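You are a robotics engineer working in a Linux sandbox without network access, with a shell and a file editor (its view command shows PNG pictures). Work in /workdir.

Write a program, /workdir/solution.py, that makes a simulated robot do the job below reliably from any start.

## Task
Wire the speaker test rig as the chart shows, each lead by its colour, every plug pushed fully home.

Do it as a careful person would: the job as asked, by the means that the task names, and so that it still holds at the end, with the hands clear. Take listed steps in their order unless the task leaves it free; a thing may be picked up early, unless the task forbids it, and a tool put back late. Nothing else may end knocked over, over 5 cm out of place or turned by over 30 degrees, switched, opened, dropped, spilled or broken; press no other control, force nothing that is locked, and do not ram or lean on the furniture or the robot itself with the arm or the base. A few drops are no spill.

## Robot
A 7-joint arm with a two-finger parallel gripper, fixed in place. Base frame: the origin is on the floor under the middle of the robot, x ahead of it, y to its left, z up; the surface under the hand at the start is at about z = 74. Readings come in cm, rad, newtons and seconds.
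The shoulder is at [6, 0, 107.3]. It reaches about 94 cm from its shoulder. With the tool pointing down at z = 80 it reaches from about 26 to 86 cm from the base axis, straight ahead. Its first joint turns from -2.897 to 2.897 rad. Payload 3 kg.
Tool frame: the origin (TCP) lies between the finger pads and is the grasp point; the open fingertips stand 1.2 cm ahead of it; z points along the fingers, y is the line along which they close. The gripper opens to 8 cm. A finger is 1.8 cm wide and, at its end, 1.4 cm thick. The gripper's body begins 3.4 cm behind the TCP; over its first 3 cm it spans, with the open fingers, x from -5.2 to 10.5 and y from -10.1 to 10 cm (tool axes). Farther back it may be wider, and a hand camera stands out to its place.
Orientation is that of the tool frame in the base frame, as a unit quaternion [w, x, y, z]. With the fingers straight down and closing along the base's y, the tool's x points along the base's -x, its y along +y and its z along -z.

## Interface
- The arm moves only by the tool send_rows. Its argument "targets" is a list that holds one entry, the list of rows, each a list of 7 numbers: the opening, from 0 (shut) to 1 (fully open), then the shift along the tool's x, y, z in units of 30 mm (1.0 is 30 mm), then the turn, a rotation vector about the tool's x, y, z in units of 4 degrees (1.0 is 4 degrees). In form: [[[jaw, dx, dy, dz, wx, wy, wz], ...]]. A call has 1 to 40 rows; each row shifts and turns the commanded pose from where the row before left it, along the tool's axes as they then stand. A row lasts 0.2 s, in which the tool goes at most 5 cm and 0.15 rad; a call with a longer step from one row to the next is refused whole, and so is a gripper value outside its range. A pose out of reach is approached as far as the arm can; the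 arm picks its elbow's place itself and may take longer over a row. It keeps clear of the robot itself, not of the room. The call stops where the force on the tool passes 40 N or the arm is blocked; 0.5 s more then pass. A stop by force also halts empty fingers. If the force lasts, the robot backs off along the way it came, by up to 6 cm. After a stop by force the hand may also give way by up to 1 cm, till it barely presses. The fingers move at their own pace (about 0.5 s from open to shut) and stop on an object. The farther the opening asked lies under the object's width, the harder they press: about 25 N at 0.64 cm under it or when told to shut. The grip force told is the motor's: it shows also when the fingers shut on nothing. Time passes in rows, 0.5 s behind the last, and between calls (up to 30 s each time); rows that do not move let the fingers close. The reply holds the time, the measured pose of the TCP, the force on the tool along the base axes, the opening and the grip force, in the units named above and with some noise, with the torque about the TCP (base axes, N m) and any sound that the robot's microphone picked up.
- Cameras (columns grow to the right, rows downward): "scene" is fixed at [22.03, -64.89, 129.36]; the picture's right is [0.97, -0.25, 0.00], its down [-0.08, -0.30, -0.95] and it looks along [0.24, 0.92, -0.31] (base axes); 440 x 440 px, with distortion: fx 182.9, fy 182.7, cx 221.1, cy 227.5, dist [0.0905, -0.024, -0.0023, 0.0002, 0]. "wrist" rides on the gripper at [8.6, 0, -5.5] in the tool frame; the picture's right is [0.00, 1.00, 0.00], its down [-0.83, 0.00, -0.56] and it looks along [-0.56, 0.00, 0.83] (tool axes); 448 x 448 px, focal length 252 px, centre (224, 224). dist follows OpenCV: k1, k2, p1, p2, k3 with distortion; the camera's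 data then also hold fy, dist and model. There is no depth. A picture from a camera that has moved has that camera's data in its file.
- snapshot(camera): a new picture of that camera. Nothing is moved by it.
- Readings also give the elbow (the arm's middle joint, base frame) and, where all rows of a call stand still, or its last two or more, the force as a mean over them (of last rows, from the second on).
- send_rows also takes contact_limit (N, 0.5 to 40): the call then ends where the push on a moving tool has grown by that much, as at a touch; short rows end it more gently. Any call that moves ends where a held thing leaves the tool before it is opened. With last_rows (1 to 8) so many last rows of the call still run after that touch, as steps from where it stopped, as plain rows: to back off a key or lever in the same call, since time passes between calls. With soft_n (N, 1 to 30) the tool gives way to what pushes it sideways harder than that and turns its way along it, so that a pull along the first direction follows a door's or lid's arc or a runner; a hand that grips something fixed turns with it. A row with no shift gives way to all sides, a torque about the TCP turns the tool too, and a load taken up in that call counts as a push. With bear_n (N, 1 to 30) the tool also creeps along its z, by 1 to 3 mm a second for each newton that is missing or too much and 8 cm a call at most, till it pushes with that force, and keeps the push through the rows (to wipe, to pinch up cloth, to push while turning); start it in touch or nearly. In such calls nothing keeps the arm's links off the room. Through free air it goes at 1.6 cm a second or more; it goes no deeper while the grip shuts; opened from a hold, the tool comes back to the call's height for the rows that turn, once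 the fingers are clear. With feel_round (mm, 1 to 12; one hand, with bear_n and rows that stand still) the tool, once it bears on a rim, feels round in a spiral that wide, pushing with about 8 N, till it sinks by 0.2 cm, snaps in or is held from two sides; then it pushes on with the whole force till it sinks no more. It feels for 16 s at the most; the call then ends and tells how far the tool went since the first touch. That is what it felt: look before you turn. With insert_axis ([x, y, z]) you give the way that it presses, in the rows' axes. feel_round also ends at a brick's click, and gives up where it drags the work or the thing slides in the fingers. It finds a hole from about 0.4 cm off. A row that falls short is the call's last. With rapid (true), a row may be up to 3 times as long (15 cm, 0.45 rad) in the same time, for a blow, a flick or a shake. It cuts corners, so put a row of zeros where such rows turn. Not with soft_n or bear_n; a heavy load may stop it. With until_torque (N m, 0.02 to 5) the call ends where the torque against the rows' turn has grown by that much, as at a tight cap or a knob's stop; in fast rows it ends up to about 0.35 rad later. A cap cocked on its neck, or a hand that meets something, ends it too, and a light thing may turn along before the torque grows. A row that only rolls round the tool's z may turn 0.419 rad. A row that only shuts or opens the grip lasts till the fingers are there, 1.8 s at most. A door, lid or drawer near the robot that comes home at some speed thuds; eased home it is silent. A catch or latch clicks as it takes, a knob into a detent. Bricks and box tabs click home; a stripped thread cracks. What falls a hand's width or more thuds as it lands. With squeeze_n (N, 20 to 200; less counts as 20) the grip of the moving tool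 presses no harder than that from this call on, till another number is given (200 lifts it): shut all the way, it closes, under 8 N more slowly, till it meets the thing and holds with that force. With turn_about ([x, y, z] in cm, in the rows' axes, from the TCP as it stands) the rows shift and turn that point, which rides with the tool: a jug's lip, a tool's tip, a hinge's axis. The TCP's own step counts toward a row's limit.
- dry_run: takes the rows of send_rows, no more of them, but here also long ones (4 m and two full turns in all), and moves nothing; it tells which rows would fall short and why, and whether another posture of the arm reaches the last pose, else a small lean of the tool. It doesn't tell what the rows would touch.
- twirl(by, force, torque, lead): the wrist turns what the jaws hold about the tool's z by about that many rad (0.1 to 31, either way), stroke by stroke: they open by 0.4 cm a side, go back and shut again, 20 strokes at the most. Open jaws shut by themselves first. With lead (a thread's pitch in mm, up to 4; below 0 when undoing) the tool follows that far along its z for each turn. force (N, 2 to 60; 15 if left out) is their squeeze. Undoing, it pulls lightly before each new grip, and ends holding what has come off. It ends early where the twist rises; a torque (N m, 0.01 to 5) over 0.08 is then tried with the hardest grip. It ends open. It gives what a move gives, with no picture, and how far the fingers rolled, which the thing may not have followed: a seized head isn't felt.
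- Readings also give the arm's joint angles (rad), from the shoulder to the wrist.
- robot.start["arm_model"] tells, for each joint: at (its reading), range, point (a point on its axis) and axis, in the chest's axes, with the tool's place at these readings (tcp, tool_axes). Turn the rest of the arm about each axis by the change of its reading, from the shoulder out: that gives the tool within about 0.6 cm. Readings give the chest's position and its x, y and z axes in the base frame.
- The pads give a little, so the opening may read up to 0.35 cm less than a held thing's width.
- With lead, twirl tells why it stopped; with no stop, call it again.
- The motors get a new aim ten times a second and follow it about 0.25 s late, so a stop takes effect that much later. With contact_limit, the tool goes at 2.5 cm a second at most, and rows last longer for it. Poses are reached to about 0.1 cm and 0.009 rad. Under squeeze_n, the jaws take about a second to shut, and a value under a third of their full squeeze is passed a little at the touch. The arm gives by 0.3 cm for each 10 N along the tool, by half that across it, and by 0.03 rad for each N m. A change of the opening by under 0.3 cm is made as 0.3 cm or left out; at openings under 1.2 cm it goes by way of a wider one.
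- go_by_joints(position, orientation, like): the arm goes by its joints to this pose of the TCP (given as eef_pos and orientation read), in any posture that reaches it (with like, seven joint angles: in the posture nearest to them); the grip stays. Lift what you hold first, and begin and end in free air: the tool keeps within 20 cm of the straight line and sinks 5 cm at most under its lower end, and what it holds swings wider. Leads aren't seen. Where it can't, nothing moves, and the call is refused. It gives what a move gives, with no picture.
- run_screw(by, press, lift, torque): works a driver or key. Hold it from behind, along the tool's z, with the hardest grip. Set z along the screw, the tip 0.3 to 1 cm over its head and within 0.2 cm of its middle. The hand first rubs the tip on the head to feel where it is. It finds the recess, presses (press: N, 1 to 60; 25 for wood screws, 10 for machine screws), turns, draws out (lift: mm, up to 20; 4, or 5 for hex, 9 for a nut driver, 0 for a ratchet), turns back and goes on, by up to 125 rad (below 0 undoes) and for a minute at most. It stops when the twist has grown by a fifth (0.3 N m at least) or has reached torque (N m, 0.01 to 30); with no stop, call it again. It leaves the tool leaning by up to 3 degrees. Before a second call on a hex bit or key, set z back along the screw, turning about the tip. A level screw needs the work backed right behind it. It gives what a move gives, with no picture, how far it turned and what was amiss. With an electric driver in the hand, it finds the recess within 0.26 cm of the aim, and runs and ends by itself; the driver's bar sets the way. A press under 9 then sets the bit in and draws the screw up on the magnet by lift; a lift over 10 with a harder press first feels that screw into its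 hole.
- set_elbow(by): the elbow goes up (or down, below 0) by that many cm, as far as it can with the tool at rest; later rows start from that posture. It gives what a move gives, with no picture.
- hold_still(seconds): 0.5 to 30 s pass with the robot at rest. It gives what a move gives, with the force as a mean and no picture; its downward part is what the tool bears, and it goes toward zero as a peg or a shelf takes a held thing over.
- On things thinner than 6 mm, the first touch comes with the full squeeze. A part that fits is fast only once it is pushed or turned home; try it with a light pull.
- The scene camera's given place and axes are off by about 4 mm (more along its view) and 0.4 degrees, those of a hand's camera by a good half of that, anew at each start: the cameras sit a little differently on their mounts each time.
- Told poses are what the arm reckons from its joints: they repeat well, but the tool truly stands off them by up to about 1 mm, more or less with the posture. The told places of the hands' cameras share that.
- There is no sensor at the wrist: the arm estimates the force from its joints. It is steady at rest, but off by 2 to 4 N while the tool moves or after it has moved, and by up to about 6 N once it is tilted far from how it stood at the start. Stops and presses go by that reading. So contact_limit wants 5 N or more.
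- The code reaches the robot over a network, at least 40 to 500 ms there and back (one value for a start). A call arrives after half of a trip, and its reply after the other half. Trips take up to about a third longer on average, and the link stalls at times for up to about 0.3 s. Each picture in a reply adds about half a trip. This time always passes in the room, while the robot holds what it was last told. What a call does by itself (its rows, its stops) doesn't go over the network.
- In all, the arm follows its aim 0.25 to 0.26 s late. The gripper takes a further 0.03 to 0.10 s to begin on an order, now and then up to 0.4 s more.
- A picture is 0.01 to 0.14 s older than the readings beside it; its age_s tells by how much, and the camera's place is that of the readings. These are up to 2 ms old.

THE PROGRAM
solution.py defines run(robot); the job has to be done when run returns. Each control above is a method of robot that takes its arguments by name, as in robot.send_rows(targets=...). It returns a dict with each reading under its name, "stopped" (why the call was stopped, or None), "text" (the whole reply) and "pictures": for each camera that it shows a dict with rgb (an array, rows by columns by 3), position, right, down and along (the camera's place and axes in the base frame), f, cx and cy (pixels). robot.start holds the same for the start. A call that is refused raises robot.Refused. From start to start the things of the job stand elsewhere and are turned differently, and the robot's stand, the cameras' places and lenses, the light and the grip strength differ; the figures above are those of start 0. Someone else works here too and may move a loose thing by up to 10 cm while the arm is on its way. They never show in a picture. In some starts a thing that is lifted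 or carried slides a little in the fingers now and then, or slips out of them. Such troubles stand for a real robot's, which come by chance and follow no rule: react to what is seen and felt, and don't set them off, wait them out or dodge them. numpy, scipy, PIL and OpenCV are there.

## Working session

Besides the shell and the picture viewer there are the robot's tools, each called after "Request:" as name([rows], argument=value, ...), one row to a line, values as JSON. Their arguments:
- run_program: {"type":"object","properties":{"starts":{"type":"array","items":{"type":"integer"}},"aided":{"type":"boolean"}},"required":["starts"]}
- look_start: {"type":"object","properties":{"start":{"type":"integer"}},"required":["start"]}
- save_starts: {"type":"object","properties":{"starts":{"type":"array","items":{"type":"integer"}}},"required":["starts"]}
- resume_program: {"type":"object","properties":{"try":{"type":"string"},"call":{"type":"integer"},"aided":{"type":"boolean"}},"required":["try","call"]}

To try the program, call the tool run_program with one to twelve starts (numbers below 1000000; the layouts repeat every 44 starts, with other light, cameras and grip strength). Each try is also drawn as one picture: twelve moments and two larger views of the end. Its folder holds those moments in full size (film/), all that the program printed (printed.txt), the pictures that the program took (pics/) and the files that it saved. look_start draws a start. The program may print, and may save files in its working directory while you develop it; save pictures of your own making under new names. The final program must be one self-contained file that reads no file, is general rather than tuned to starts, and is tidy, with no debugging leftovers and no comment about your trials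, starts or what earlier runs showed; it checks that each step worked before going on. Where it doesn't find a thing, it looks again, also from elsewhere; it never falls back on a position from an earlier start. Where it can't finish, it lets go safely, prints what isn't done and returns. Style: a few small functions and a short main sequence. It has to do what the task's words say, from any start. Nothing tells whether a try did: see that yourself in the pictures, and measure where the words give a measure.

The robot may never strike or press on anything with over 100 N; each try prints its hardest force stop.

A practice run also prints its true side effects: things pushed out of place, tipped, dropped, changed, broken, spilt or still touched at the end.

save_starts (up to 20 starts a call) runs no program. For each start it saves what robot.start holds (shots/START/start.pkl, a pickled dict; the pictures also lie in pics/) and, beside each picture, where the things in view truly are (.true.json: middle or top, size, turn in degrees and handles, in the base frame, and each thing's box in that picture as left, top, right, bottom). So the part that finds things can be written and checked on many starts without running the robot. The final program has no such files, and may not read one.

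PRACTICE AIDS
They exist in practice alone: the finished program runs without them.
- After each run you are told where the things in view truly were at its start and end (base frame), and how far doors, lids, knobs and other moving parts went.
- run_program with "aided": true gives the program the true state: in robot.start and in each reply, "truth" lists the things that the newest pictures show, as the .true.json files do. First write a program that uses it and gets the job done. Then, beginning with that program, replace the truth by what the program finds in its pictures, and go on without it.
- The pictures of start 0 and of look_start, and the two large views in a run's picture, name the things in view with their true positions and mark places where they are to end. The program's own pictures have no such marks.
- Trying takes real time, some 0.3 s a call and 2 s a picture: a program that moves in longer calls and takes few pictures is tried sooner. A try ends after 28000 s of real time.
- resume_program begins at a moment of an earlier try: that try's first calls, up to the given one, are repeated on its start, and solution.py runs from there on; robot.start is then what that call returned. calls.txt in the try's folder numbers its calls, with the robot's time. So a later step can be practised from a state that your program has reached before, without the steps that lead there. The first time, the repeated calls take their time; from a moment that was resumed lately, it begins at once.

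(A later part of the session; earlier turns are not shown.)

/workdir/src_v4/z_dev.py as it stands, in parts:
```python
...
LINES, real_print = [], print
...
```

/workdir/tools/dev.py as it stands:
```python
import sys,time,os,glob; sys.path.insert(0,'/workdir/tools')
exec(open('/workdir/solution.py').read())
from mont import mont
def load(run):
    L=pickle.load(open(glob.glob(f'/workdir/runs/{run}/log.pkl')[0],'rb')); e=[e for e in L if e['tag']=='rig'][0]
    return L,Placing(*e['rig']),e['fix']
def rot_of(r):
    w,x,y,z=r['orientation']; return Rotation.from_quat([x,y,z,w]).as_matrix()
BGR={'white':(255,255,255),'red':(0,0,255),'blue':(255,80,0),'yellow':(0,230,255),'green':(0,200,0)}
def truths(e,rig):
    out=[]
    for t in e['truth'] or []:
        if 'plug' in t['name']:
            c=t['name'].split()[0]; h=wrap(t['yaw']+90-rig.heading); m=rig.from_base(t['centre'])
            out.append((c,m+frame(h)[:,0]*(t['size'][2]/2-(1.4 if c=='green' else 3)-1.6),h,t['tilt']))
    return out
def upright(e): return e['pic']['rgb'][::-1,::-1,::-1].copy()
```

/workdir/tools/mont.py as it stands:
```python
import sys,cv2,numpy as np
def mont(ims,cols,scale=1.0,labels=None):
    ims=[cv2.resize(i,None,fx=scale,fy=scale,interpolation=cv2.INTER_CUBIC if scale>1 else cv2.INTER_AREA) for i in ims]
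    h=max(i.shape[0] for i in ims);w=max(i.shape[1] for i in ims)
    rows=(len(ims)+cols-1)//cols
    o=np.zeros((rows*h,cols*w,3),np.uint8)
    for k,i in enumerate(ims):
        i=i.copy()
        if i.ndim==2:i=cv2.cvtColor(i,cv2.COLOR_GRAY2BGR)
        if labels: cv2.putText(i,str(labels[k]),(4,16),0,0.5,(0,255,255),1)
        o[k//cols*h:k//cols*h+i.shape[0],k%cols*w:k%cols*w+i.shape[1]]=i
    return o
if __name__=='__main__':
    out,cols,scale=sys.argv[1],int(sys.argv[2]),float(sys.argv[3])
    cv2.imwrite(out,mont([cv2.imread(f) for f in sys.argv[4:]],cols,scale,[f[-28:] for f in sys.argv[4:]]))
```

```bash
cd /workdir && cat src/c_plug.py; cat tools/show.py tools/replay.py tools/miss.py; ls runs 2>/dev/null | tail -3; ls | head -40
```

```text
# ---------------------------------------------------------------- finding plugs and cables

def outline(view, pose):
    """Points of the body's inner box along its outline, and the outline's normals in the picture."""
    pixels = view.project(CORNERS @ frame(*pose[3:]).T + pose[:3])
    hull = cv2.convexHull(pixels.astype(np.float32), returnPoints=False)[:, 0]
    points, normals = [], []
    for i, j in zip(hull, np.roll(hull, -1)):
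        side = pixels[j] - pixels[i]
        normal = np.array([side[1], -side[0]]) / (np.hypot(*side) + 1e-9)
        count = int(np.clip(round(np.hypot(*side) / 2), 1, 12))
        for share in (np.arange(count) + 0.5) / count:
            points.append(CORNERS[i] + share * (CORNERS[j] - CORNERS[i]))
            normals.append(normal * np.sign(normal @ (pixels[i] - pixels.mean(0))))
    return np.array(points), np.array(normals)


def rim(view, pose, points, normals):
    placed = points @ frame(*pose[3:]).T + pose[:3]
    return view.project(placed) + normals * (ROUND * view.focal / distance(placed, view.place))[:, None]


def find_edges(look, colour, pose, reach):
    """For each outline point the nearby edge of the plug's colour, and how sure it is."""
    points, normals = outline(look, pose)
    start = rim(look, pose, points, normals)
    offsets = np.arange(-reach - 2, reach + 2.1, 0.5)
    pixels = start[:, None] + offsets[:, None] * normals[:, None]
    sideways = (normals @ [[0, 1], [-1, 0]])[:, None]
    neutral = np.exp(np.insert(HUE['white'], 1, 0))
    values = np.mean([pick(look.colour, pixels + k * sideways) for k in (-1.5, 0, 1.5)], axis=0) / neutral
    tint = pick(look.tint[colour], pixels)
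    offsets, inner, outer = offsets[4:-4], tint[:, :-8], tint[:, 8:]
    step = values[:, 2:-6] - values[:, 6:-2]
    grey = step.mean(2)
    tone = distance(step, grey[..., None])
    if colour == 'white':
        slope = strength = np.hypot(2 * tone, 0.5 * grey)
    else:
        hue = np.insert(np.subtract(HUE[colour], HUE['white']), 1, 0)
        hue = (hue - hue.mean()) / distance(hue, hue.mean())
        slope = np.hypot(tone, 0.3 * grey)
        fading = np.log((values[:, :-8] + 1e-3) / (values[:, 8:] + 1e-3)) @ hue
        strength = 0.6 * np.maximum(fading, 0) * slope / (slope.max(1, keepdims=True) + 1e-6)
    score = np.sqrt(strength) * (0.5 + np.maximum(inner - outer, 0)) * (1 - 0.8 * outer)
    score *= np.exp(-0.25 * (offsets / reach) ** 2)
    near = np.abs(np.arange(len(offsets)) - score.argmax(1)[:, None]) <= 3
    peak = (np.maximum(slope - 0.6 * (slope * near).max(1, keepdims=True), 0) + 1e-9) * near
    edges = start + (peak @ offsets / peak.sum(1))[:, None] * normals
    return points, normals, edges, ramp(score.max(1), 0.06, 0.16) * ((start > 3) & (start < 444)).all(1)


def fit_body(looks, colour, guess, slack, reaches=(7, 5, 3, 2)):
    """Fit a plug's pose to its outlines; also gives the share of the outline that was found."""
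    pose, stiffness = np.array(guess, float), np.array(slack, float) ** -2
    nudges = np.diag([0.01] * 3 + [0.2] * 3)

    def gaps(pose):
        return np.concatenate([((rim(look, pose, points, normals) - edges) * normals).sum(1)
                               for look, (points, normals, edges, _) in zip(looks, found)])

    for reach in reaches:
        found = [find_edges(look, colour, pose, reach) for look in looks]
        sure = np.concatenate([edge[3] for edge in found])
        slopes = np.array([(gaps(pose + nudge) - gaps(pose)) / nudge.sum() for nudge in nudges])
        for _ in range(3):
            gap = gaps(pose)
            weighted = slopes * sure / (1 + (gap / (0.4 * reach)) ** 2) ** 2
            pose -= np.linalg.solve(weighted @ slopes.T + np.diag(stiffness),
                                    weighted @ gap + (pose - guess) * stiffness)
    return pose, float(np.mean(sure * np.exp(-(gaps(pose) / 1.2) ** 2)))


def spot_plugs(look, colour):
    """Rough poses of thick patches with a cable at one end, taken as a whole body and as its top alone."""
    grid = np.stack(np.meshgrid(np.arange(-38, 0, 0.15), np.arange(-71, 7.5, 0.15), LYING_Z), -1)[:, :, 0]
    marks = np.array([(x, y, 0, 1 / 12) for x in (-1.2, -0.4, 0.4, 1.2) for y in (-0.45, 0, 0.45)]
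                     + [(x, 0, 0, 0.5 / 4) for x in (-2.1, -2.6, -3.1, -3.6)]
                     + [(x, 0, 0, -0.7 / 3) for x in (2.7, 3.1, 3.5)]
                     + [(x, y, 0, -0.6 / 8) for x in (-3, -1, 1, 2.6) for y in (-1.5, 1.5)])
    headings = np.arange(-180, 180, 10.0)
    turned = np.array([marks[:, :3] @ frame(heading).T for heading in headings])
    shifts = 0.3 * np.array(list(product(range(-3, 4), range(-3, 4), [0])))
    tint = look.tint[colour] * look.open_bench
    thick = cv2.erode(pick(tint, look.project(grid)), cv2.getStructuringElement(cv2.MORPH_ELLIPSE, (7, 7)))
    for _ in range(12):
        _, thickest, _, (column, row) = cv2.minMaxLoc(cv2.GaussianBlur(thick, (0, 0), 4))
        if thickest < 0.08:
            return
        places = grid[row, column] + shifts
        scores = pick(tint, look.project(places[:, None, None] + turned)) @ marks[:, 3]
        i, j = np.unravel_index(scores.argmax(), scores.shape)
        pose = np.array([*places[i], headings[j], 0, 0])
        thick[(body_distance(grid, pose) < 0.9) | (distance(grid, grid[row, column]) < 0.6)] = 0
        if scores[i, j] > 0.75:
            beneath = look.at_height(look.project(places[i]), LYING_Z + 0.7)
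            yield Plug(colour, pose, scores[i, j])
            yield Plug(colour, np.array([*beneath[:2], *pose[2:]]), scores[i, j])


def cable_behind(looks, colour, pose):
    """How much more of its colour the looks show behind a body than ahead of it."""
    ends = [[body_point(pose, side * x) for x in (2.1, 2.6, 3.1, 3.6)] for side in (1, -1)]
    ahead, behind = np.swapaxes([pick(look.tint[colour], look.project(ends)) for look in looks], 0, 1)
    return (behind.min(0).mean() + behind.mean()) / 2 - ahead.min(0).mean()


def find_plugs(looks, colour):
    """The plugs of a colour that lie on the bench, the surest first."""
    fits, found, slack = [], [], (2, 2, 0.3, 30, 6, 8)
    for rough in (plug for look in looks for plug in spot_plugs(look, colour)):
        showing = [look for look in looks if look.sees(rough.pose[:3])]
        if not showing:
            continue
        pose, share = fit_body(showing, colour, rough.pose, slack)
        if share > 0.6 and cable_behind(showing, colour, pose) < -0.5:
            pose, share = fit_body(showing, colour, [*pose[:3], wrap(pose[3] + 180), 0, 0], slack)
        score = rough.score + 2 * share + cable_behind(showing, colour, pose) + 0.15 * np.cos(np.radians(pose[3]))
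        if share > 0.45 and score > 2.1:
            fits.append(Plug(colour, pose, score))
    for plug in sorted(fits, key=lambda plug: -plug.score):
        if all(body_distance(plug.pose, other.pose) > 1.0 for other in found):
            found.append(plug)
    return found


def stacked_leads(look, plugs):
    """Pairs of colours whose loops cross, the upper one first: it shows unbroken from plug to plug."""
    for colour in HUE:
        ends = [plug.pose[:3] for plug in plugs if plug.colour == colour and look.sees(plug.pose[:3])]
        if len(ends) == 2:
            _, pieces = cv2.connectedComponents((look.tint[colour] > 0.5).astype(np.uint8))
            first, second = (pieces[int(v), int(u)] for u, v in look.project(ends))
            low, high = sorted(end[1] for end in ends)
            inside = Counter(plug.colour for plug in plugs if low < plug.pose[1] < high)
            yield from ((colour, other) for other in inside if inside[other] == 1 and first == second > 0)


def cable_tint(look, colour):
    """A colour's map on the open bench, with the short gaps closed where a cable crosses another."""
    tint = look.tint[colour] * look.open_bench
    mask = (tint > 0.5).astype(np.uint8)
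    near_others = cv2.dilate(sum(look.tint[other] for other in HUE if other != colour), np.ones((9, 9))) > 0.3
    for angle in range(0, 180, 10):
        ends = [np.round(13 + side * frame(angle)[:2, 0]).astype(int).tolist() for side in (-13, 13)]
        line = cv2.line(np.zeros((27, 27), np.uint8), *ends, 1)
        line |= line[::-1, ::-1]
        along = cv2.morphologyEx(mask, cv2.MORPH_OPEN, line[7:-7, 7:-7])
        bridge = cv2.morphologyEx(along, cv2.MORPH_CLOSE, line) > mask
        tint = np.maximum(tint, cv2.dilate(bridge.astype(np.uint8), np.ones((2, 2))) * near_others)
    return tint


def trace_cables(looks, colour):
    """Points along the cables of a colour, placed in depth by two looks."""
    heights = np.arange(CABLE_Z, SOCKET_Z + 1.5, 0.125)
    tints = [cable_tint(look, colour) for look in looks]
    traced = [np.zeros((0, 3))]
    for this, other in ((0, 1), (1, 0)):
        depth = cv2.distanceTransform((tints[this] > 0.5).astype(np.uint8), cv2.DIST_L2, 5)
        ridge = np.argwhere((depth > 1) & (depth > cv2.dilate(depth, np.ones((3, 3))) - 0.3))[:, ::-1]
        if len(ridge):
            rays = np.stack([looks[this].at_height(ridge, height) for height in heights], 1)
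            pixels = looks[other].project(rays)
            match = pick(cv2.GaussianBlur(tints[other], (0, 0), 1.6), pixels)
            level = (match > 0.93 * match.max(1, keepdims=True)).argmax(1)
            level[(match.max(1) < 0.4) | (level < 3)] = 0
            sure = (match.max(1) > 0.4) | (pick(looks[other].open_bench, pixels)[:, 0] < 0.5)
            traced.append(rays[np.arange(len(rays)), level][sure])
    return np.unique(np.round(np.concatenate(traced) * 4), axis=0) / 4


def front_pitch(look, pose):
    """A held plug's pitch, from the first change of tone between the box's face and the body."""
    rear = body_point(pose, -1.5)
    pitches = pose[4] + np.arange(28, -20, -0.5)
    edge = np.array([(2.98, y, 0.68) for y in np.linspace(-0.48, 0.48, 17)])
    values = pick(look.colour, look.project([rear + edge @ frame(0, pitch).T for pitch in pitches]))
    grey = values.mean(2)
    lit = cv2.erode(ramp(grey / np.median(grey[:24]), 0.7, 0.85), np.ones((5, 3))) + 0.02
    rows = np.log((values * lit[..., None]).sum(1))
    tone = rows - rows.mean(1, keepdims=True)
    steps = [distance(tone[i + 1:i + 5].mean(0), tone[i - 5:i - 1].mean(0)) for i in range(5, len(tone) - 5)]
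    for i, step in enumerate(steps):
        if step > 0.024 and step == max(steps[max(0, i - 4):i + 5]):
            return pitches[i + 5]
    return pose[4]


def measure_held(look, colour, guess, lean):
    """The held plug's pose in the hand's frame, with lean added to its pitch, or None."""
    shifts = [(0, 0), (0, 0.3), (0, -0.3), (0.6, 0.3), (-0.6, -0.3), (0.4, 0.6), (-0.4, -0.6), (-1, -0.7)]
    fits = [fit_body([look], colour, guess + [x, 0, z, 0, pitch, 0], (0.4, 0.4, 0.4, 0.4, 6, 0.6), (6, 3, 2))
            for x, z in shifts for pitch in (-14, -7, 0, 7, 14)]
    pose, share = max(fits, key=lambda fit: fit[1] - 0.004 * abs(fit[0][4] - guess[4]))
    print('   held', pose.round(2), round(share, 2), 'guess', guess.round(2), 'front %.1f' % front_pitch(look, pose))  #D
    if share < 0.45:
        return None
    pitch = front_pitch(look, pose) + lean
    return np.array([*(body_point(pose, -1.5) + 1.5 * frame(0, pitch)[:, 0]), 0, pitch, 0])


class Bench:
    """What is known of the wiring, the sockets and the loose plugs."""

    def __init__(self):
        self.wiring, self.filled, self.loose = [], set(), []
        self.holes = [socket_place(socket) for socket in range(10)]
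        self.tries, self.held_back, self.stacked, self.missed = Counter(), {}, set(), []

    def empty_sockets(self, colour):
        return [s for s in range(10) if self.wiring[s] == colour and s not in self.filled]

    def plugs(self, colour):
        return [plug for plug in self.loose if plug.colour == colour]

    def lacks_plugs(self):
        return sum(plug.score > SURE_SCORE for plug in self.loose) < 10 - len(self.filled)

    def update(self, looks):
        """Take over what the looks show, and keep the plugs that lie beyond them or at their rim."""
        unseen = [plug for plug in self.loose if not any(look.sees(plug.pose[:3], 60) for look in looks)]
        self.loose = []
        for colour in HUE:
            wanted = len(self.empty_sockets(colour))
            found = find_plugs(looks, colour) if wanted else []
            ranked = [(plug.score + 0.5, plug) for plug in found]
            ranked += [(plug.score, plug) for plug in unseen if plug.colour == colour
                       and all(distance(plug.pose[:2], new.pose[:2]) > 1.5 for new in found)]
            self.loose += [plug for _, plug in sorted(ranked, key=lambda entry: -entry[0])[:wanted]]
        self.stacked.update(pair for look in looks for pair in stacked_leads(look, self.loose))

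    def forget(self, plug):
        self.loose = [other for other in self.loose if other is not plug]


def look_down(arm, x, y, height=92):
    """A look at the bench around x, y, as nearly from above as the arm reaches."""
    arm.rise(92)
    if arm.width < 8:
        arm.set_jaws(8)
    for tilt in (-10, 0, 10, 20):
        if arm.travel([np.clip(x - 3, -26, -12) - 0.3 * (tilt + 10), np.clip(y, -64, 7), height], frame(0, tilt)):
            break
    return arm.look()


def look_closely(arm, plug):
    """Two looks at a plug, one from either side."""
    x, y = plug.pose[0], np.clip(plug.pose[1], -57, 0)
    return [look_down(arm, x, side) for side in sorted((y - 7, y + 7), key=lambda side: abs(side - arm.place[1]))]


def search_bench(arm, bench):
    """Look over the whole bench, from other places again as long as a plug is missing."""
    for x, height, across in ((-14, 96, (-9, -31, -53)), (-8, 92, (0, -20, -42, -60)), (-24, 94, (-5, -25, -45, -60))):
        order = sorted(across, reverse=bool(arm.place[1] > -30))
        bench.update([look_down(arm, x, y, height) for y in order])
        if not bench.lacks_plugs():
            return


"""show.py run idx... : for a plan entry idx (as printed) show the look before, the top-down plan and the following pictures"""
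import os
if os.path.exists("/workdir/v/a.png"): os.remove("/workdir/v/a.png")
exec(open('/workdir/tools/dev.py').read())
L,rig,fix=load(sys.argv[1]); ims=[];lab=[]
for a in sys.argv[2:]:
    if a[0]=='p': k=int(a[1:]); ims.append(upright(L[k])); lab.append(f"{k} {L[k]['tag']} c{L[k]['call']}"); continue
    k=int(a)-1; e=L[k]; assert e['tag']=='plan',e['tag']
    plug=Plug(*e['plug']); top=np.full((448,448,3),40,np.uint8); S=16
    px=lambda p:(int(224-(p[1]-plug.pose[1])*S),int(180-(p[0]-plug.pose[0])*S))
    cv2.line(top,(0,px([0,0])[1]),(448,px([0,0])[1]),(200,200,200),1)
    for s in range(10): cv2.putText(top,str(s),px([0.3,SOCKET_Y[s]+0.3]),0,0.5,(200,200,200))
    for p in e['obstacles']: cv2.circle(top,px(p),2,cv2.applyColorMap(np.uint8([[np.clip((p[2]-73.5)/5.5*255,0,255)]]),cv2.COLORMAP_JET)[0,0].tolist(),-1)
    F=frame(plug.pose[3]); poly=lambda P,c: cv2.polylines(top,[np.array([px(p) for p in P])],True,c,1)
    poly(np.array([(-1.6,-.7,0),(1.6,-.7,0),(1.6,0,0),(4.6,0,0),(1.6,0,0),(1.6,.7,0),(-1.6,.7,0)])@F.T+plug.pose[:3],BGR[plug.colour])
    for p,h in e['stretch']: cv2.circle(top,px(p),3,(255,0,255),1)
    if e['grip']:
        g=Grip(*e["grip"]); G=frame(g.heading); cv2.circle(top,px(g.place+g.side*G[:,1]),4,(255,255,255),1)
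        for s in(-1,1): poly(np.array([(x,s*y,0) for x,y in((-.9,g.width/2),(.9,g.width/2),(.9,g.width/2+1.4),(-.9,g.width/2+1.4))])@G.T+g.place,(255,255,255))
    ims+=[upright(L[k-1]),top]; lab+=[f'{k-1} before',f"plan {a} {plug.colour} {e['socket']} c{e['call']}"]
    for j in (k+1,k+2): ims.append(upright(L[j]) if 'pic' in L[j] else top*0); lab.append(f"{j} {L[j]['tag']}")
cv2.imwrite('/workdir/v/a.png',mont(ims,4,0.85,lab))
exec(open('/workdir/tools/dev.py').read())
print=real_print
def replay(run,upto,show):
    L,rig,fix=load(run); b=Bench(); b.wiring=['white','red','white','red','blue','yellow','blue','yellow','green','green']; k=0; last=None
    while k<upto:
        e=L[k]
        if e['tag']=='plan': last=e
        if e['tag']=='make_sure' and last['socket'] not in b.filled:
            b.filled.add(last['socket']); b.loose=[p for p in b.loose if not(p.colour==last['plug'][0] and distance(p.pose[:2],last['plug'][1][:2])<1)]
        if e['tag']!='look_down': k+=1; continue
        z=rig.from_base(e['r']['eef_pos'])[2]; n=3 if z>95 else 2
        b.update([Look(L[j]['pic'],fix,rig) for j in range(k,k+n)])
        if k>=show:
            p,s=next_job(b); print(k,'y',[round(rig.from_base(L[j]['r']['eef_pos'])[1]) for j in range(k,k+n)],'->',s,' '.join('%s(%.0f,%.0f,%.0f)%.1f'%(q.colour[0],*q.pose[[0,1,3]],q.score) for q in b.loose),[a[0]+c[0] for a,c in b.stacked])
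        k+=n
if __name__=='__main__' and len(sys.argv)>1:
    for a in sys.argv[1:]:
        r,s,u=a.split(':'); print(r); replay(r,int(u),int(s))
import sys,glob,pickle,re
for d in sorted(glob.glob(f'/workdir/runs/{sys.argv[1]}*')):
    try: L=pickle.load(open(d+'/log.pkl','rb'))
    except Exception: continue
    s=''.join('l' if e['tag']=='look_down' else '.' for e in L)
    R=[(m.start(),len(m.group())) for m in re.finditer('l+',s)]
    R=[r for i,r in enumerate(R) if r[1]>(7 if i==0 else 4)]
    if R: print(d.split('/')[-1],R)
037_start170
037_start82
037_start97
__pycache__
pics
runs
shots
solution.py
src
src_v1
src_v2
src_v3
src_v4
start0
tools
v
```

```bash
cd /workdir && cat src/a_arm.py src/b_view.py
```

```text
"""Wire the speaker test rig as its chart shows.

Work is done in the rig's frame: x points into the boxes, whose faces lie at x = 0, y to the
left with the first socket at y = 0, and z is the height. The hand's frame has x ahead, y left
and z up. A plug's pose is the middle of its body with its heading, pitch and roll. Lengths are
in cm, angles in degrees, forces in N.
"""
import copy
from collections import Counter, namedtuple
from functools import lru_cache
from itertools import combinations, product

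import cv2
import numpy as np
from scipy.optimize import least_squares
from scipy.spatial.transform import Rotation

# The rig: heights, and each socket's place, hole radius and the length of the pin that it takes.
BENCH, SOCKET_Z, BOX_TOP, HIGH = 74.0, 78.5, 82.5, 98.0
SOCKET_Y = -np.array([0, 5, 14, 18.5, 25.5, 30, 39, 44, 52, 63.5])
HOLE = [0.33] * 8 + [0.19] * 2
PIN = [3.0] * 8 + [1.4] * 2
CHART_SLOTS = np.array([0, 0.080, 0.223, 0.293, 0.404, 0.476, 0.619, 0.694, 0.820, 1])

# The leads' colours as log(red / green) and log(blue / green), counted from the bench's colour.
HUE = {'white': (0.2, 0.11), 'red': (1.3, 0.03), 'blue': (-0.32, 0.68),
       'yellow': (0.37, -1.08), 'green': (-0.62, -0.38)}

# A plug's body is a box with these inner corners, rounded off by ROUND.
HALF_BODY, ROUND, LYING_Z, CABLE_Z = 1.6, 0.2, BENCH + 0.7, BENCH + 0.25
CORNERS = np.array([(x, y * wide, z * 0.52) for x, wide in ((-1.4, 0.52), (1.42, 0.48))
                    for y in (-1, 1) for z in (-1, 1)])

# The outermost points of the hand, in its own frame.
HAND_HULL = np.array([(x, side * y, z) for side in (-1, 1) for x, y, z in (
    (1.7, 10, 3.4), (-1.7, 10, 3.4), (3.2, 10, 9), (-3.2, 10, 9), (5.2, 2, 4.4), (-10.5, 4, 4.4), (0.9, 3.2, -1.2))])

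# A gentle squeeze lets a plug align with its socket; a firm one keeps it from sliding in the last push.
GENTLE, FIRM = 26, 40
MOST_TRIES, HOME_GAP, SURE_SCORE, LEAD_LENGTH = 12, 0.28, 2.8, 43
AHEAD, LEFT, UP = np.eye(3)
HAND_TO_TOOL = np.diag([-1.0, 1.0, -1.0])

Plug = namedtuple('Plug', 'colour pose score')
Grip = namedtuple('Grip', 'cost place heading tilt width hover side behind part fit')


def frame(heading, pitch=0.0, roll=0.0):
    return Rotation.from_euler('ZYX', [heading, -pitch, roll], degrees=True).as_matrix()


def ramp(x, low, high):
    return np.clip((x - low) / (high - low), 0, 1)


def wrap(angle):
    return (angle + 180) % 360 - 180


def distance(a, b):
    return np.linalg.norm(np.subtract(a, b), axis=-1)


def segment_distance(points, a, b):
    along = np.clip((points - a) @ (b - a) / ((b - a) @ (b - a) + 1e-9), 0, 1)
    return distance(points, a + along[..., None] * (b - a))


def body_point(pose, ahead):
    return pose[:3] + ahead * frame(*pose[3:])[:, 0]


def body_distance(points, pose):
    """How far points lie from a plug's middle line, seen from above."""
    return segment_distance(points[..., :2], body_point(pose, -1.5)[:2], body_point(pose, 1.5)[:2])


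def socket_place(socket):
    return np.array([0, SOCKET_Y[socket], SOCKET_Z])


class Stuck(Exception):
    """The job cannot go on."""


class Placing:
    """Where a level frame stands in the robot's base frame."""

    def __init__(self, x=0.0, y=0.0, heading=0.0):
        self.origin, self.heading, self.axes = np.array([x, y, 0.0]), heading, frame(heading)

    def to_base(self, point):
        return np.asarray(point, float) @ self.axes.T + self.origin

    def from_base(self, point):
        return (np.asarray(point, float) - self.origin) @ self.axes


# ---------------------------------------------------------------- the arm

class Arm:
    """Moves the hand in the rig's frame and keeps track of the commanded pose."""

    def __init__(self, robot):
        self.robot, self.state = robot, robot.start
        self.rig, self.mount, self.width = Placing(), np.zeros(6), 8.0
        self.aim = self.measured()

    def measured(self):
        w, x, y, z = self.state['orientation']
        return np.array(self.state['eef_pos'], float), Rotation.from_quat([x, y, z, w]).as_matrix()

    @property
    def place(self):
        return self.rig.from_base(self.state['eef_pos'])

    @property
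    def axes(self):
        return self.rig.axes.T @ self.measured()[1] @ HAND_TO_TOOL

    @property
    def force(self):
        return self.rig.axes.T @ self.state['contact_force']

    def goal(self, place, axes):
        return self.rig.to_base(place), self.aim[1] if axes is None else self.rig.axes @ axes @ HAND_TO_TOOL

    def rows(self, goal, step, turn):
        shift = goal[0] - self.aim[0]
        spin = Rotation.from_matrix(self.aim[1].T @ goal[1]).as_rotvec()
        count = int(np.ceil(max(1, np.linalg.norm(shift) / step, np.linalg.norm(spin) / turn)))
        turned = [self.aim[1] @ Rotation.from_rotvec(spin * i / count).as_matrix() for i in range(count)]
        return [[float(v) for v in (self.width / 8, *(axes.T @ shift / count / 3), *np.degrees(spin / count / 4))]
                for axes in turned]

    def send(self, rows, **options):
        self.state = self.robot.send_rows(targets=[rows], **options)
        failed = self.state['stopped'] or 'out of reach' in self.state['text']
        if failed or 'bear_n' in options:
            self.aim = self.measured()
        return not failed

    def move(self, place, axes=None, step=4.5, settle=0, **options):
        """Go straight to a pose; False if something stopped the hand."""
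        goal = self.goal(place, axes)
        rows = self.rows(goal, step, 0.13) + self.still_rows(settle)
        self.aim = goal
        return all(self.send(rows[i:i + 40], **options) for i in range(0, len(rows), 40))

    def creep(self, place, axes=None, limit=10):
        return self.move(place, axes, step=0.5, contact_limit=limit)

    def still_rows(self, count):
        return [[float(self.width) / 8, 0, 0, 0, 0, 0, 0]] * count

    def set_jaws(self, width):
        self.width = min(width, 8)
        self.send(self.still_rows(2), squeeze_n=GENTLE)
        return self.state['opening']

    def reaches(self, place, axes):
        rows = self.rows(self.goal(place, axes), 400, 6)
        try:
            return 'short' not in self.robot.dry_run(targets=[rows])['text']
        except self.robot.Refused:
            return False

    def posture_for(self, position):
        """Elbow up; where the first joint has room, also swung to the left, lest the wrist lock."""
        bearing = np.arctan2(position[1], position[0])
        roll = bearing - np.radians(self.rig.heading)
        if np.arctan2(self.rig.origin[1], self.rig.origin[0]) > 0.6:
            return np.array([bearing, 0.2, 0, 2.3, 0, 0.8, roll])
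        swing = np.clip(3.2 - 0.034 * np.hypot(*position[:2]), 0.3, 1.9)
        return np.array([min(bearing + swing, 2.4), 0.9, -1.1 * swing, 2.3, 0.87, 1.2, roll - 0.6])

    def travel(self, place, axes):
        """Go to a pose in free air, in a good posture; False if the arm doesn't reach it."""
        position, turn = self.goal(place, axes)
        orientation = np.roll(Rotation.from_matrix(turn).as_quat(), 1)
        try:
            self.state = self.robot.go_by_joints(position=position.tolist(), orientation=orientation.tolist(),
                                                 like=self.posture_for(position).tolist())
        except self.robot.Refused:
            print('   travel refused', np.round(place))  #D
            return self.reaches(place, axes) and self.move(place, axes, settle=1)
        self.aim = self.measured() if self.state['stopped'] else (position, turn)
        return True

    def rise(self, height):
        if self.place[2] < height - 0.5:
            self.move([*self.place[:2], height], step=2)

    def picture(self):
        return self.robot.snapshot(camera='wrist')['pictures']['wrist']

    def look(self):
        return Look(self.picture(), self.mount, self.rig)

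# ---------------------------------------------------------------- pictures

def pick(image, pixels):
    """The image's values at pixel places of any shape."""
    flat = pixels.astype(np.float32).reshape(-1, pixels.shape[-2], 2)
    values = cv2.remap(image, flat[..., 0], flat[..., 1], cv2.INTER_LINEAR)
    return values.reshape(pixels.shape[:-1] + image.shape[2:])


def log_grey(rgb):
    return np.log(cv2.cvtColor(rgb, cv2.COLOR_RGB2GRAY).astype(np.float32) + 8)


def hue_match(chroma, hue):
    """How far each pixel's chroma goes along a hue, and how far off it, in units of that hue."""
    hue = np.asarray(hue) / np.dot(hue, hue)
    return chroma @ hue, np.abs(chroma @ [-hue[1], hue[0]])


class View:
    """A wrist picture with its camera in the rig's frame; mount corrects the camera's seat."""

    def __init__(self, picture, mount, rig):
        self.rgb, self.focal = picture['rgb'], picture['f']
        self.centre = np.array([picture['cx'], picture['cy']]) - 0.5
        axes = rig.axes.T @ np.array([picture['right'], picture['down'], picture['along']], float).T
        self.place = rig.from_base(picture['position']) + axes @ mount[:3]
        self.axes = axes @ Rotation.from_rotvec(mount[3:]).as_matrix()

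    def project(self, points):
        local = (np.asarray(points, float) - self.place) @ self.axes
        return self.centre + self.focal * local[..., :2] / np.maximum(local[..., 2:], 0.1)

    def at_height(self, pixels, height):
        """Where the pixels' rays come down to a height; rays that don't are taken far away."""
        rays = np.insert((pixels - self.centre) / self.focal, 2, 1, axis=-1) @ self.axes.T
        return self.place + rays * ((height - self.place[2]) / np.minimum(rays[..., 2], -1e-3))[..., None]

    def seen_from(self, origin, axes):
        other = copy.copy(self)
        other.place, other.axes = (self.place - origin) @ axes, axes.T @ self.axes
        return other


class Look(View):
    """A view of the bench, with a map of each lead's colour."""

    def __init__(self, picture, mount, rig):
        super().__init__(picture, mount, rig)
        v, u = np.indices(self.rgb.shape[:2])
        x, y, _ = np.moveaxis(self.at_height(np.dstack([u, v]), BENCH), -1, 0)
        off_hand = (v < 283) | ((np.abs(u - 224) < 60) & (v < 420))
        self.open_bench = ((x < 0) & (y > -73) & (y < 10) & off_hand).astype(np.float32)
        bench = (self.open_bench > 0) & (x > -33) & (v < 283)
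        soft = cv2.GaussianBlur(self.rgb.astype(np.float32), (0, 0), 0.7) + 6
        self.colour = soft / np.median(soft[bench] if bench.any() else soft[v < 283], axis=0)
        logs = np.log(self.colour)
        chroma = logs[..., [0, 2]] - logs[..., 1:2]
        self.tint = {}
        for colour, hue in HUE.items():
            along, off = hue_match(chroma, hue)
            if colour == 'white':
                tint = ramp(along, 0.3, 0.7) * ramp(along, 2, 1.5) * ramp(off, 0.8, 0.5)
                tint *= ramp(self.stands_out(logs[..., [0, 2]].mean(2)), 0.1, 0.4)
            else:
                tint = ramp(along - 1.2 * off, 0.25, 0.6)
            self.tint[colour] = tint.astype(np.float32)

    @staticmethod
    def stands_out(brightness):
        coarse = np.clip(brightness[::4, ::4] * 60 + 128, 0, 255).astype(np.uint8)
        return brightness - (cv2.resize(cv2.medianBlur(coarse, 21), brightness.shape[::-1]) - 128.0) / 60

    def sees(self, point, margin=14):
        u, v = self.project(point)
        return margin < u < 448 - margin and 14 < v < 420 and self.open_bench[int(v), int(u)] > 0


# ---------------------------------------------------------------- finding the rig and reading the chart

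def dark_spots(rgb):
    grey = log_grey(rgb)
    smooth = cv2.GaussianBlur(grey, (0, 0), 0.7)
    angles = np.linspace(0, 2 * np.pi, 16, endpoint=False)
    circle = np.column_stack([np.cos(angles), np.sin(angles)])
    spots, kept = [], []
    for size in (1.0, 1.6, 2.5):
        depth = cv2.GaussianBlur(grey, (0, 0), 2 * size) - cv2.GaussianBlur(grey, (0, 0), size)
        for v, u in np.argwhere((depth == cv2.dilate(depth, np.ones((5, 5)))) & (depth > 0.025)):
            ring = pick(smooth, [u, v] + 2.8 * size * circle) - smooth[v, u]
            if ring.min() > max(0.1, 0.6 * np.median(ring)):
                spots.append((depth[v, u], u, v))
    for _, u, v in sorted(spots, reverse=True):
        if all(distance((u, v), other) > 4 for other in kept):
            kept.append((u, v))
    return np.array(kept, float).reshape(-1, 2)


def match_socket_row(view):
    """The placing of the rig that explains most dark spots as its sockets, or None."""
    spots = view.at_height(dark_spots(view.rgb), SOCKET_Z)[:, :2]
    best_score, best = 5.5, None
    for first, second in product(spots, spots):
        span = distance(first, second)
        if not 8 < span < 62:
            continue
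        right = (second - first) / span
        ahead = np.array([-right[1], right[0]])
        row = (spots - first)[np.abs((spots - first) @ ahead) < 0.5] @ right
        if (first - view.place[:2]) @ ahead < 5 or len(row) < 6:
            continue
        for a, b in combinations(SOCKET_Y, 2):
            if abs(a - b - span) < 0.04 * span + 0.2:
                miss = np.abs(a - row[:, None] * (a - b) / span - SOCKET_Y).min(0)
                score = np.maximum(0, 1 - (miss / 0.5) ** 2).sum()
                if score > best_score:
                    origin = (first + second + right * (a + b)) / 2
                    best_score, best = score, Placing(*origin, np.degrees(np.arctan2(ahead[1], ahead[0])))
    return best


def find_hole(view, socket, reach):
    """The middle of an empty socket's hole, sought near its expected place, or None."""
    grain, radius = 0.04, HOLE[socket]
    margin, search = int(2.2 * radius / grain), int(reach / grain)
    steps = np.arange(-margin - search, margin + search + 1) * grain
    face = socket_place(socket) + steps[None, :, None] * LEFT + steps[:, None, None] * UP
    patch = pick(log_grey(view.rgb), view.project(face))
    out = np.hypot(*np.meshgrid(steps[search:-search], steps[search:-search]))
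    match = cv2.matchTemplate(patch, ramp(out - radius, -0.06, 0.06).astype(np.float32), cv2.TM_CCOEFF_NORMED)
    _, best, _, (i, j) = cv2.minMaxLoc(match)
    if best < 0.7 or not (0 < i < 2 * search and 0 < j < 2 * search):
        return None
    spot = patch[j:j + len(out), i:i + len(out)]
    finer = [0.5 * (a - c) / min(a - 2 * b + c, -1e-9) for a, b, c in (match[j, i - 1:i + 2], match[j - 1:j + 2, i])]
    hole = face[j + margin, i + margin] + grain * np.array([0, *finer])
    u, v = view.project(hole)
    dark = spot[out > 1.5 * radius].mean() - spot[out < 0.5 * radius].mean() > 0.15
    return hole if dark and 8 < u < 440 and 8 < v < 420 else None


def adjust(pictures, rig):
    """Fit the rig's placing and the camera's seat to the holes; None if they don't agree."""
    values = np.array([*rig.origin[:2], rig.heading, *np.zeros(6)])

    def views(values):
        return [View(picture, values[3:], Placing(*values[:3])) for picture in pictures]

    def misses(values):
        now = views(values)
        return np.concatenate([now[k].project(socket_place(socket)) - pixel for k, socket, pixel in sightings]
                              + [values[3:6] / 0.4, values[6:] / 0.006])

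    for reach in (1.4, 0.5, 0.3):
        holes = [(k, view, socket, find_hole(view, socket, reach)) for k, view in enumerate(views(values))
                 for socket in range(10) if distance(socket_place(socket), view.place) < 38]
        sightings = [(k, socket, view.project(hole)) for k, view, socket, hole in holes if hole is not None]
        if len(sightings) < 15:
            return None
        values = least_squares(misses, values, loss='cauchy' if reach < 1 else 'soft_l1', f_scale=0.7,
                               x_scale=[1] * 6 + [0.03] * 3).x
    print('cal', values.round(3), len(sightings), np.median(np.abs(misses(values))).round(2))  #D
    if np.median(np.abs(misses(values))) > 0.7 or len({socket for _, socket, _ in sightings}) < 8:
        return None
    return Placing(*values[:3]), values[3:]


def rig_guesses(arm):
    """Rough placings of the rig, from the first picture and then from one lookout after another."""
    yield match_socket_row(View(arm.robot.start['pictures']['wrist'], arm.mount, arm.rig))
    bearing = np.degrees(np.arctan2(arm.place[1], arm.place[0]))
    headings = sorted((-60, -30, 0, 25, 50, 75), key=lambda heading: abs(heading - bearing - 10))
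    for (radius, height), heading in product(((46, 104), (52, 98), (38, 100)), headings):
        arm.rise(height - 2)
        arm.move(frame(heading) @ [radius, 0, height], frame(heading, 8), settle=1)
        print('   lookout', radius, heading)  #D
        yield match_socket_row(View(arm.picture(), arm.mount, arm.rig))


def locate_rig(arm):
    poses = [(-9, -9, 86, 25, 0), (-8, -13, 88, -25, 25), (-8, -26, 86, 25, 20),
             (-9, -32, 88, -10, -5), (-8, -46, 86, -30, 10), (-8, -52, 88, 10, 25)]
    for rough in filter(None, rig_guesses(arm)):
        arm.rig, pictures = rough, []
        arm.travel([-14, -9, 100], frame(0))
        for *place, heading, tilt in poses:
            arm.move(place, frame(heading, tilt), settle=1)
            pictures.append(arm.picture())
        fitted = adjust(pictures, rough)
        if fitted:
            arm.rig, arm.mount = fitted
            return
        arm.rig = Placing()
    raise Stuck('the rig was not found')


def chart_terminals(view):
    """The colour of each terminal on the chart, from left to right, or None."""
    y, z = np.meshgrid(np.arange(0, -64, -0.15), np.arange(104, 86, -0.3))
    sheet = pick(cv2.GaussianBlur(view.rgb, (0, 0), 0.7), view.project(np.dstack([20 + 0 * y, y, z])))
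    logs = np.log((sheet + 6.0) / (np.median(sheet, axis=(0, 1)) + 6))
    chroma = logs[..., [0, 2]] - logs[..., 1:2]
    masks = {}
    for colour in HUE.keys() - {'white'}:
        along, off = hue_match(chroma, np.subtract(HUE[colour], HUE['white']))
        masks[colour] = cv2.erode((along - off > 0.4).astype(np.uint8), np.ones((3, 2)))
    for row in range(len(sheet)):
        runs = {colour: np.flatnonzero(np.diff(mask[row], prepend=0, append=0)).reshape(-1, 2)
                for colour, mask in masks.items()}
        dots = sorted((run.mean(), colour) for colour in runs for run in runs[colour])
        if any(len(found) != 2 for found in runs.values()):
            continue
        across = np.array([place for place, _ in dots])
        for slots in combinations(range(10), 8):
            line = np.polyfit(CHART_SLOTS[list(slots)], across, 1)
            if np.abs(np.polyval(line, CHART_SLOTS[list(slots)]) - across).max() < 0.012 * line[0]:
                colours = dict(zip(slots, (colour for _, colour in dots)))
                return [colours.get(slot, 'white') for slot in range(10)]
    return None


def read_chart(arm):
    for *place, tilt in ((-5, -31, 106, 40), (-12, -31, 104, 45), (-2, -27, 102, 48), (-10, -36, 108, 38)):
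        arm.move(place, frame(0, tilt), settle=1)
        wiring = chart_terminals(View(arm.picture(), arm.mount, arm.rig))
        if wiring:
            return wiring
    raise Stuck('the chart could not be read')
```

```bash
cd /workdir && python3 tools/replay.py 037_start146:0:120 2>&1 | cut -c1-250; python3 - <<'E'
exec(open('/workdir/tools/dev.py').read())
L,rig,fix=load('037_start146')
real_print([(k,e['tag']) for k,e in enumerate(L) if 60<k<140])
E
```

```text
037_start146
10 y [-53, -31, -9] -> 3 w(-11,-23,5)4.3 w(-11,-16,4)4.3 r(-6,5,4)4.3 r(-5,-2,4)4.2 b(-7,-51,1)4.4 b(-7,-44,6)4.2 y(-5,-29,4)4.3 y(-5,-36,4)4.2 g(-15,-53,12)4.3 g(-17,-46,16)4.2 []
13 y [-9, 5] -> 2 w(-11,-16,4)4.2 r(-6,5,3)4.4 r(-5,-2,4)4.2 b(-7,-51,1)4.4 b(-7,-44,6)4.2 y(-6,-29,7)4.3 y(-5,-36,4)4.2 g(-15,-53,12)4.3 g(-17,-46,16)4.2 []
15 y [-9, -23] -> 3 w(-11,-23,5)4.4 w(-11,-16,5)4.2 r(-6,5,3)4.3 r(-5,-2,3)4.3 b(-7,-44,7)4.4 b(-7,-51,1)4.4 y(-5,-36,4)4.4 y(-5,-29,4)4.3 g(-15,-53,12)4.3 g(-17,-46,16)4.2 []
21 y [5, -9] -> 2 w(-10,-22,-52)4.2 r(-6,5,4)4.4 r(-5,-2,4)4.3 b(-7,-51,1)4.4 b(-7,-44,7)4.4 y(-6,-29,7)4.4 y(-5,-36,4)4.4 g(-15,-53,12)4.3 g(-17,-46,16)4.2 []
23 y [-15, -29] -> 2 w(-10,-22,-52)4.2 r(-6,5,2)4.4 r(-5,-2,4)4.4 b(-7,-44,6)4.4 b(-7,-51,3)4.4 y(-5,-29,5)4.4 y(-5,-36,4)4.3 g(-17,-46,18)4.1 g(-15,-53,12)4.3 []
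29 y [-9, 5] -> 3 r(-5,-2,4)4.4 r(-6,5,3)4.4 b(-7,-44,6)4.4 b(-7,-51,3)4.4 y(-6,-29,7)4.4 y(-5,-36,4)4.3 g(-15,-53,12)4.3 g(-17,-46,18)4.1 []
35 y [-7, 7] -> 1 r(-5,5,27)4.2 b(-7,-44,6)4.4 b(-7,-51,3)4.4 y(-6,-29,6)4.3 y(-5,-36,4)4.3 g(-15,-53,12)4.3 g(-17,-46,18)4.1 []
41 y [-22, -36] -> 5 b(-7,-44,4)4.4 b(-7,-51,1)4.4 y(-5,-36,4)4.4 y(-5,-29,4)4.1 g(-15,-53,12)4.2 g(-17,-46,15)4.1 []
47 y [-37, -51] -> 4 b(-7,-51,0)4.4 b(-7,-44,5)4.1 y(-5,-36,3)4.4 g(-15,-53,12)4.3 g(-17,-46,16)4.1 []
52 y [-37, -51] -> 4 b(-8,-41,-34)4.4 b(-7,-50,-36)4.2 y(-5,-36,4)4.3 g(-15,-53,7)4.3 g(-16,-43,11)3.8 []
58 y [-29, -43] -> 7 b(-7,-51,-26)4.4 y(-5,-36,4)4.2 g(-15,-53,7)4.3 g(-16,-43,9)4.3 []
64 y [-44, -58] -> 6 b(-8,-50,-51)4.3 g(-15,-53,8)4.1 g(-14,-40,23)3.3 []
70 y [-46, -60] -> 9 g(-15,-53,-5)4.1 g(-16,-34,41)3.7 []
Traceback (most recent call last):
  File "/workdir/tools/replay.py", line 18, in <module>
    r,s,u=a.split(':'); print(r); replay(r,int(u),int(s))
                                  ~~~~~~^^^^^^^^^^^^^^^^^
  File "/workdir/tools/replay.py", line 14, in replay
    p,s=next_job(b); print(k,'y',[round(rig.from_base(L[j]['r']['eef_pos'])[1]) for j in range(k,k+n)],'->',s,' '.join('%s(%.0f,%.0f,%.0f)%.1f'%(q.colour[0],*q.pose[[0,1,3]],q.score) for q in b.loose),[a[0]+c[0] for a,c in b.stacked])
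        ~~~~~~~~^^^
  File "<string>", line 738, in next_job
TypeError: list indices must be integers or slices, not NoneType
[(61, 'take'), (62, 'plug_in'), (63, 'make_sure'), (64, 'look_down'), (65, 'look_down'), (66, 'plan'), (67, 'take'), (68, 'plug_in'), (69, 'make_sure'), (70, 'look_down'), (71, 'look_down'), (72, 'plan'), (73, 'take'), (74, 'plug_in'), (75, 'make_sure'), (76, 'look_down'), (77, 'look_down'), (78, 'look_down'), (79, 'look_down'), (80, 'look_down'), (81, 'look_down'), (82, 'look_down'), (83, 'look_down'), (84, 'look_down'), (85, 'look_down'), (86, 'look_down'), (87, 'look_down'), (88, 'look_down'), (89, 'look_down'), (90, 'look_down'), (91, 'look_down'), (92, 'look_down'), (93, 'look_down'), (94, 'look_down'), (95, 'look_down'), (96, 'look_down'), (97, 'look_down'), (98, 'look_down'), (99, 'look_down'), (100, 'look_down'), (101, 'look_down'), (102, 'look_down'), (103, 'look_down'), (104, 'look_down'), (105, 'look_down'), (106, 'look_down'), (107, 'look_down'), (108, 'look_down'), (109, 'look_down'), (110, 'look_down'), (111, 'look_down'), (112, 'look_down'), (113, 'look_down'), (114, 'look_down'), (115, 'look_down'), (116, 'look_down'), (117, 'look_down'), (118, 'look_down'), (119, 'look_down'), (120, 'look_down'), (121, 'look_down'), (122, 'look_down'), (123, 'look_down'), (124, 'look_down'), (125, 'look_down'), (126, 'look_down'), (127, 'look_down'), (128, 'look_down'), (129, 'look_down'), (130, 'look_down'), (131, 'look_down'), (132, 'look_down'), (133, 'look_down'), (134, 'look_down'), (135, 'look_down'), (136, 'look_down'), (137, 'look_down'), (138, 'look_down'), (139, 'look_down')]
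```

```bash
cd /workdir && python3 tools/show.py 037_start146 p64 p65 p70 p71 p76 p77 p78 p79 p80 p81 p82 p83
```

```text
(no output)
```

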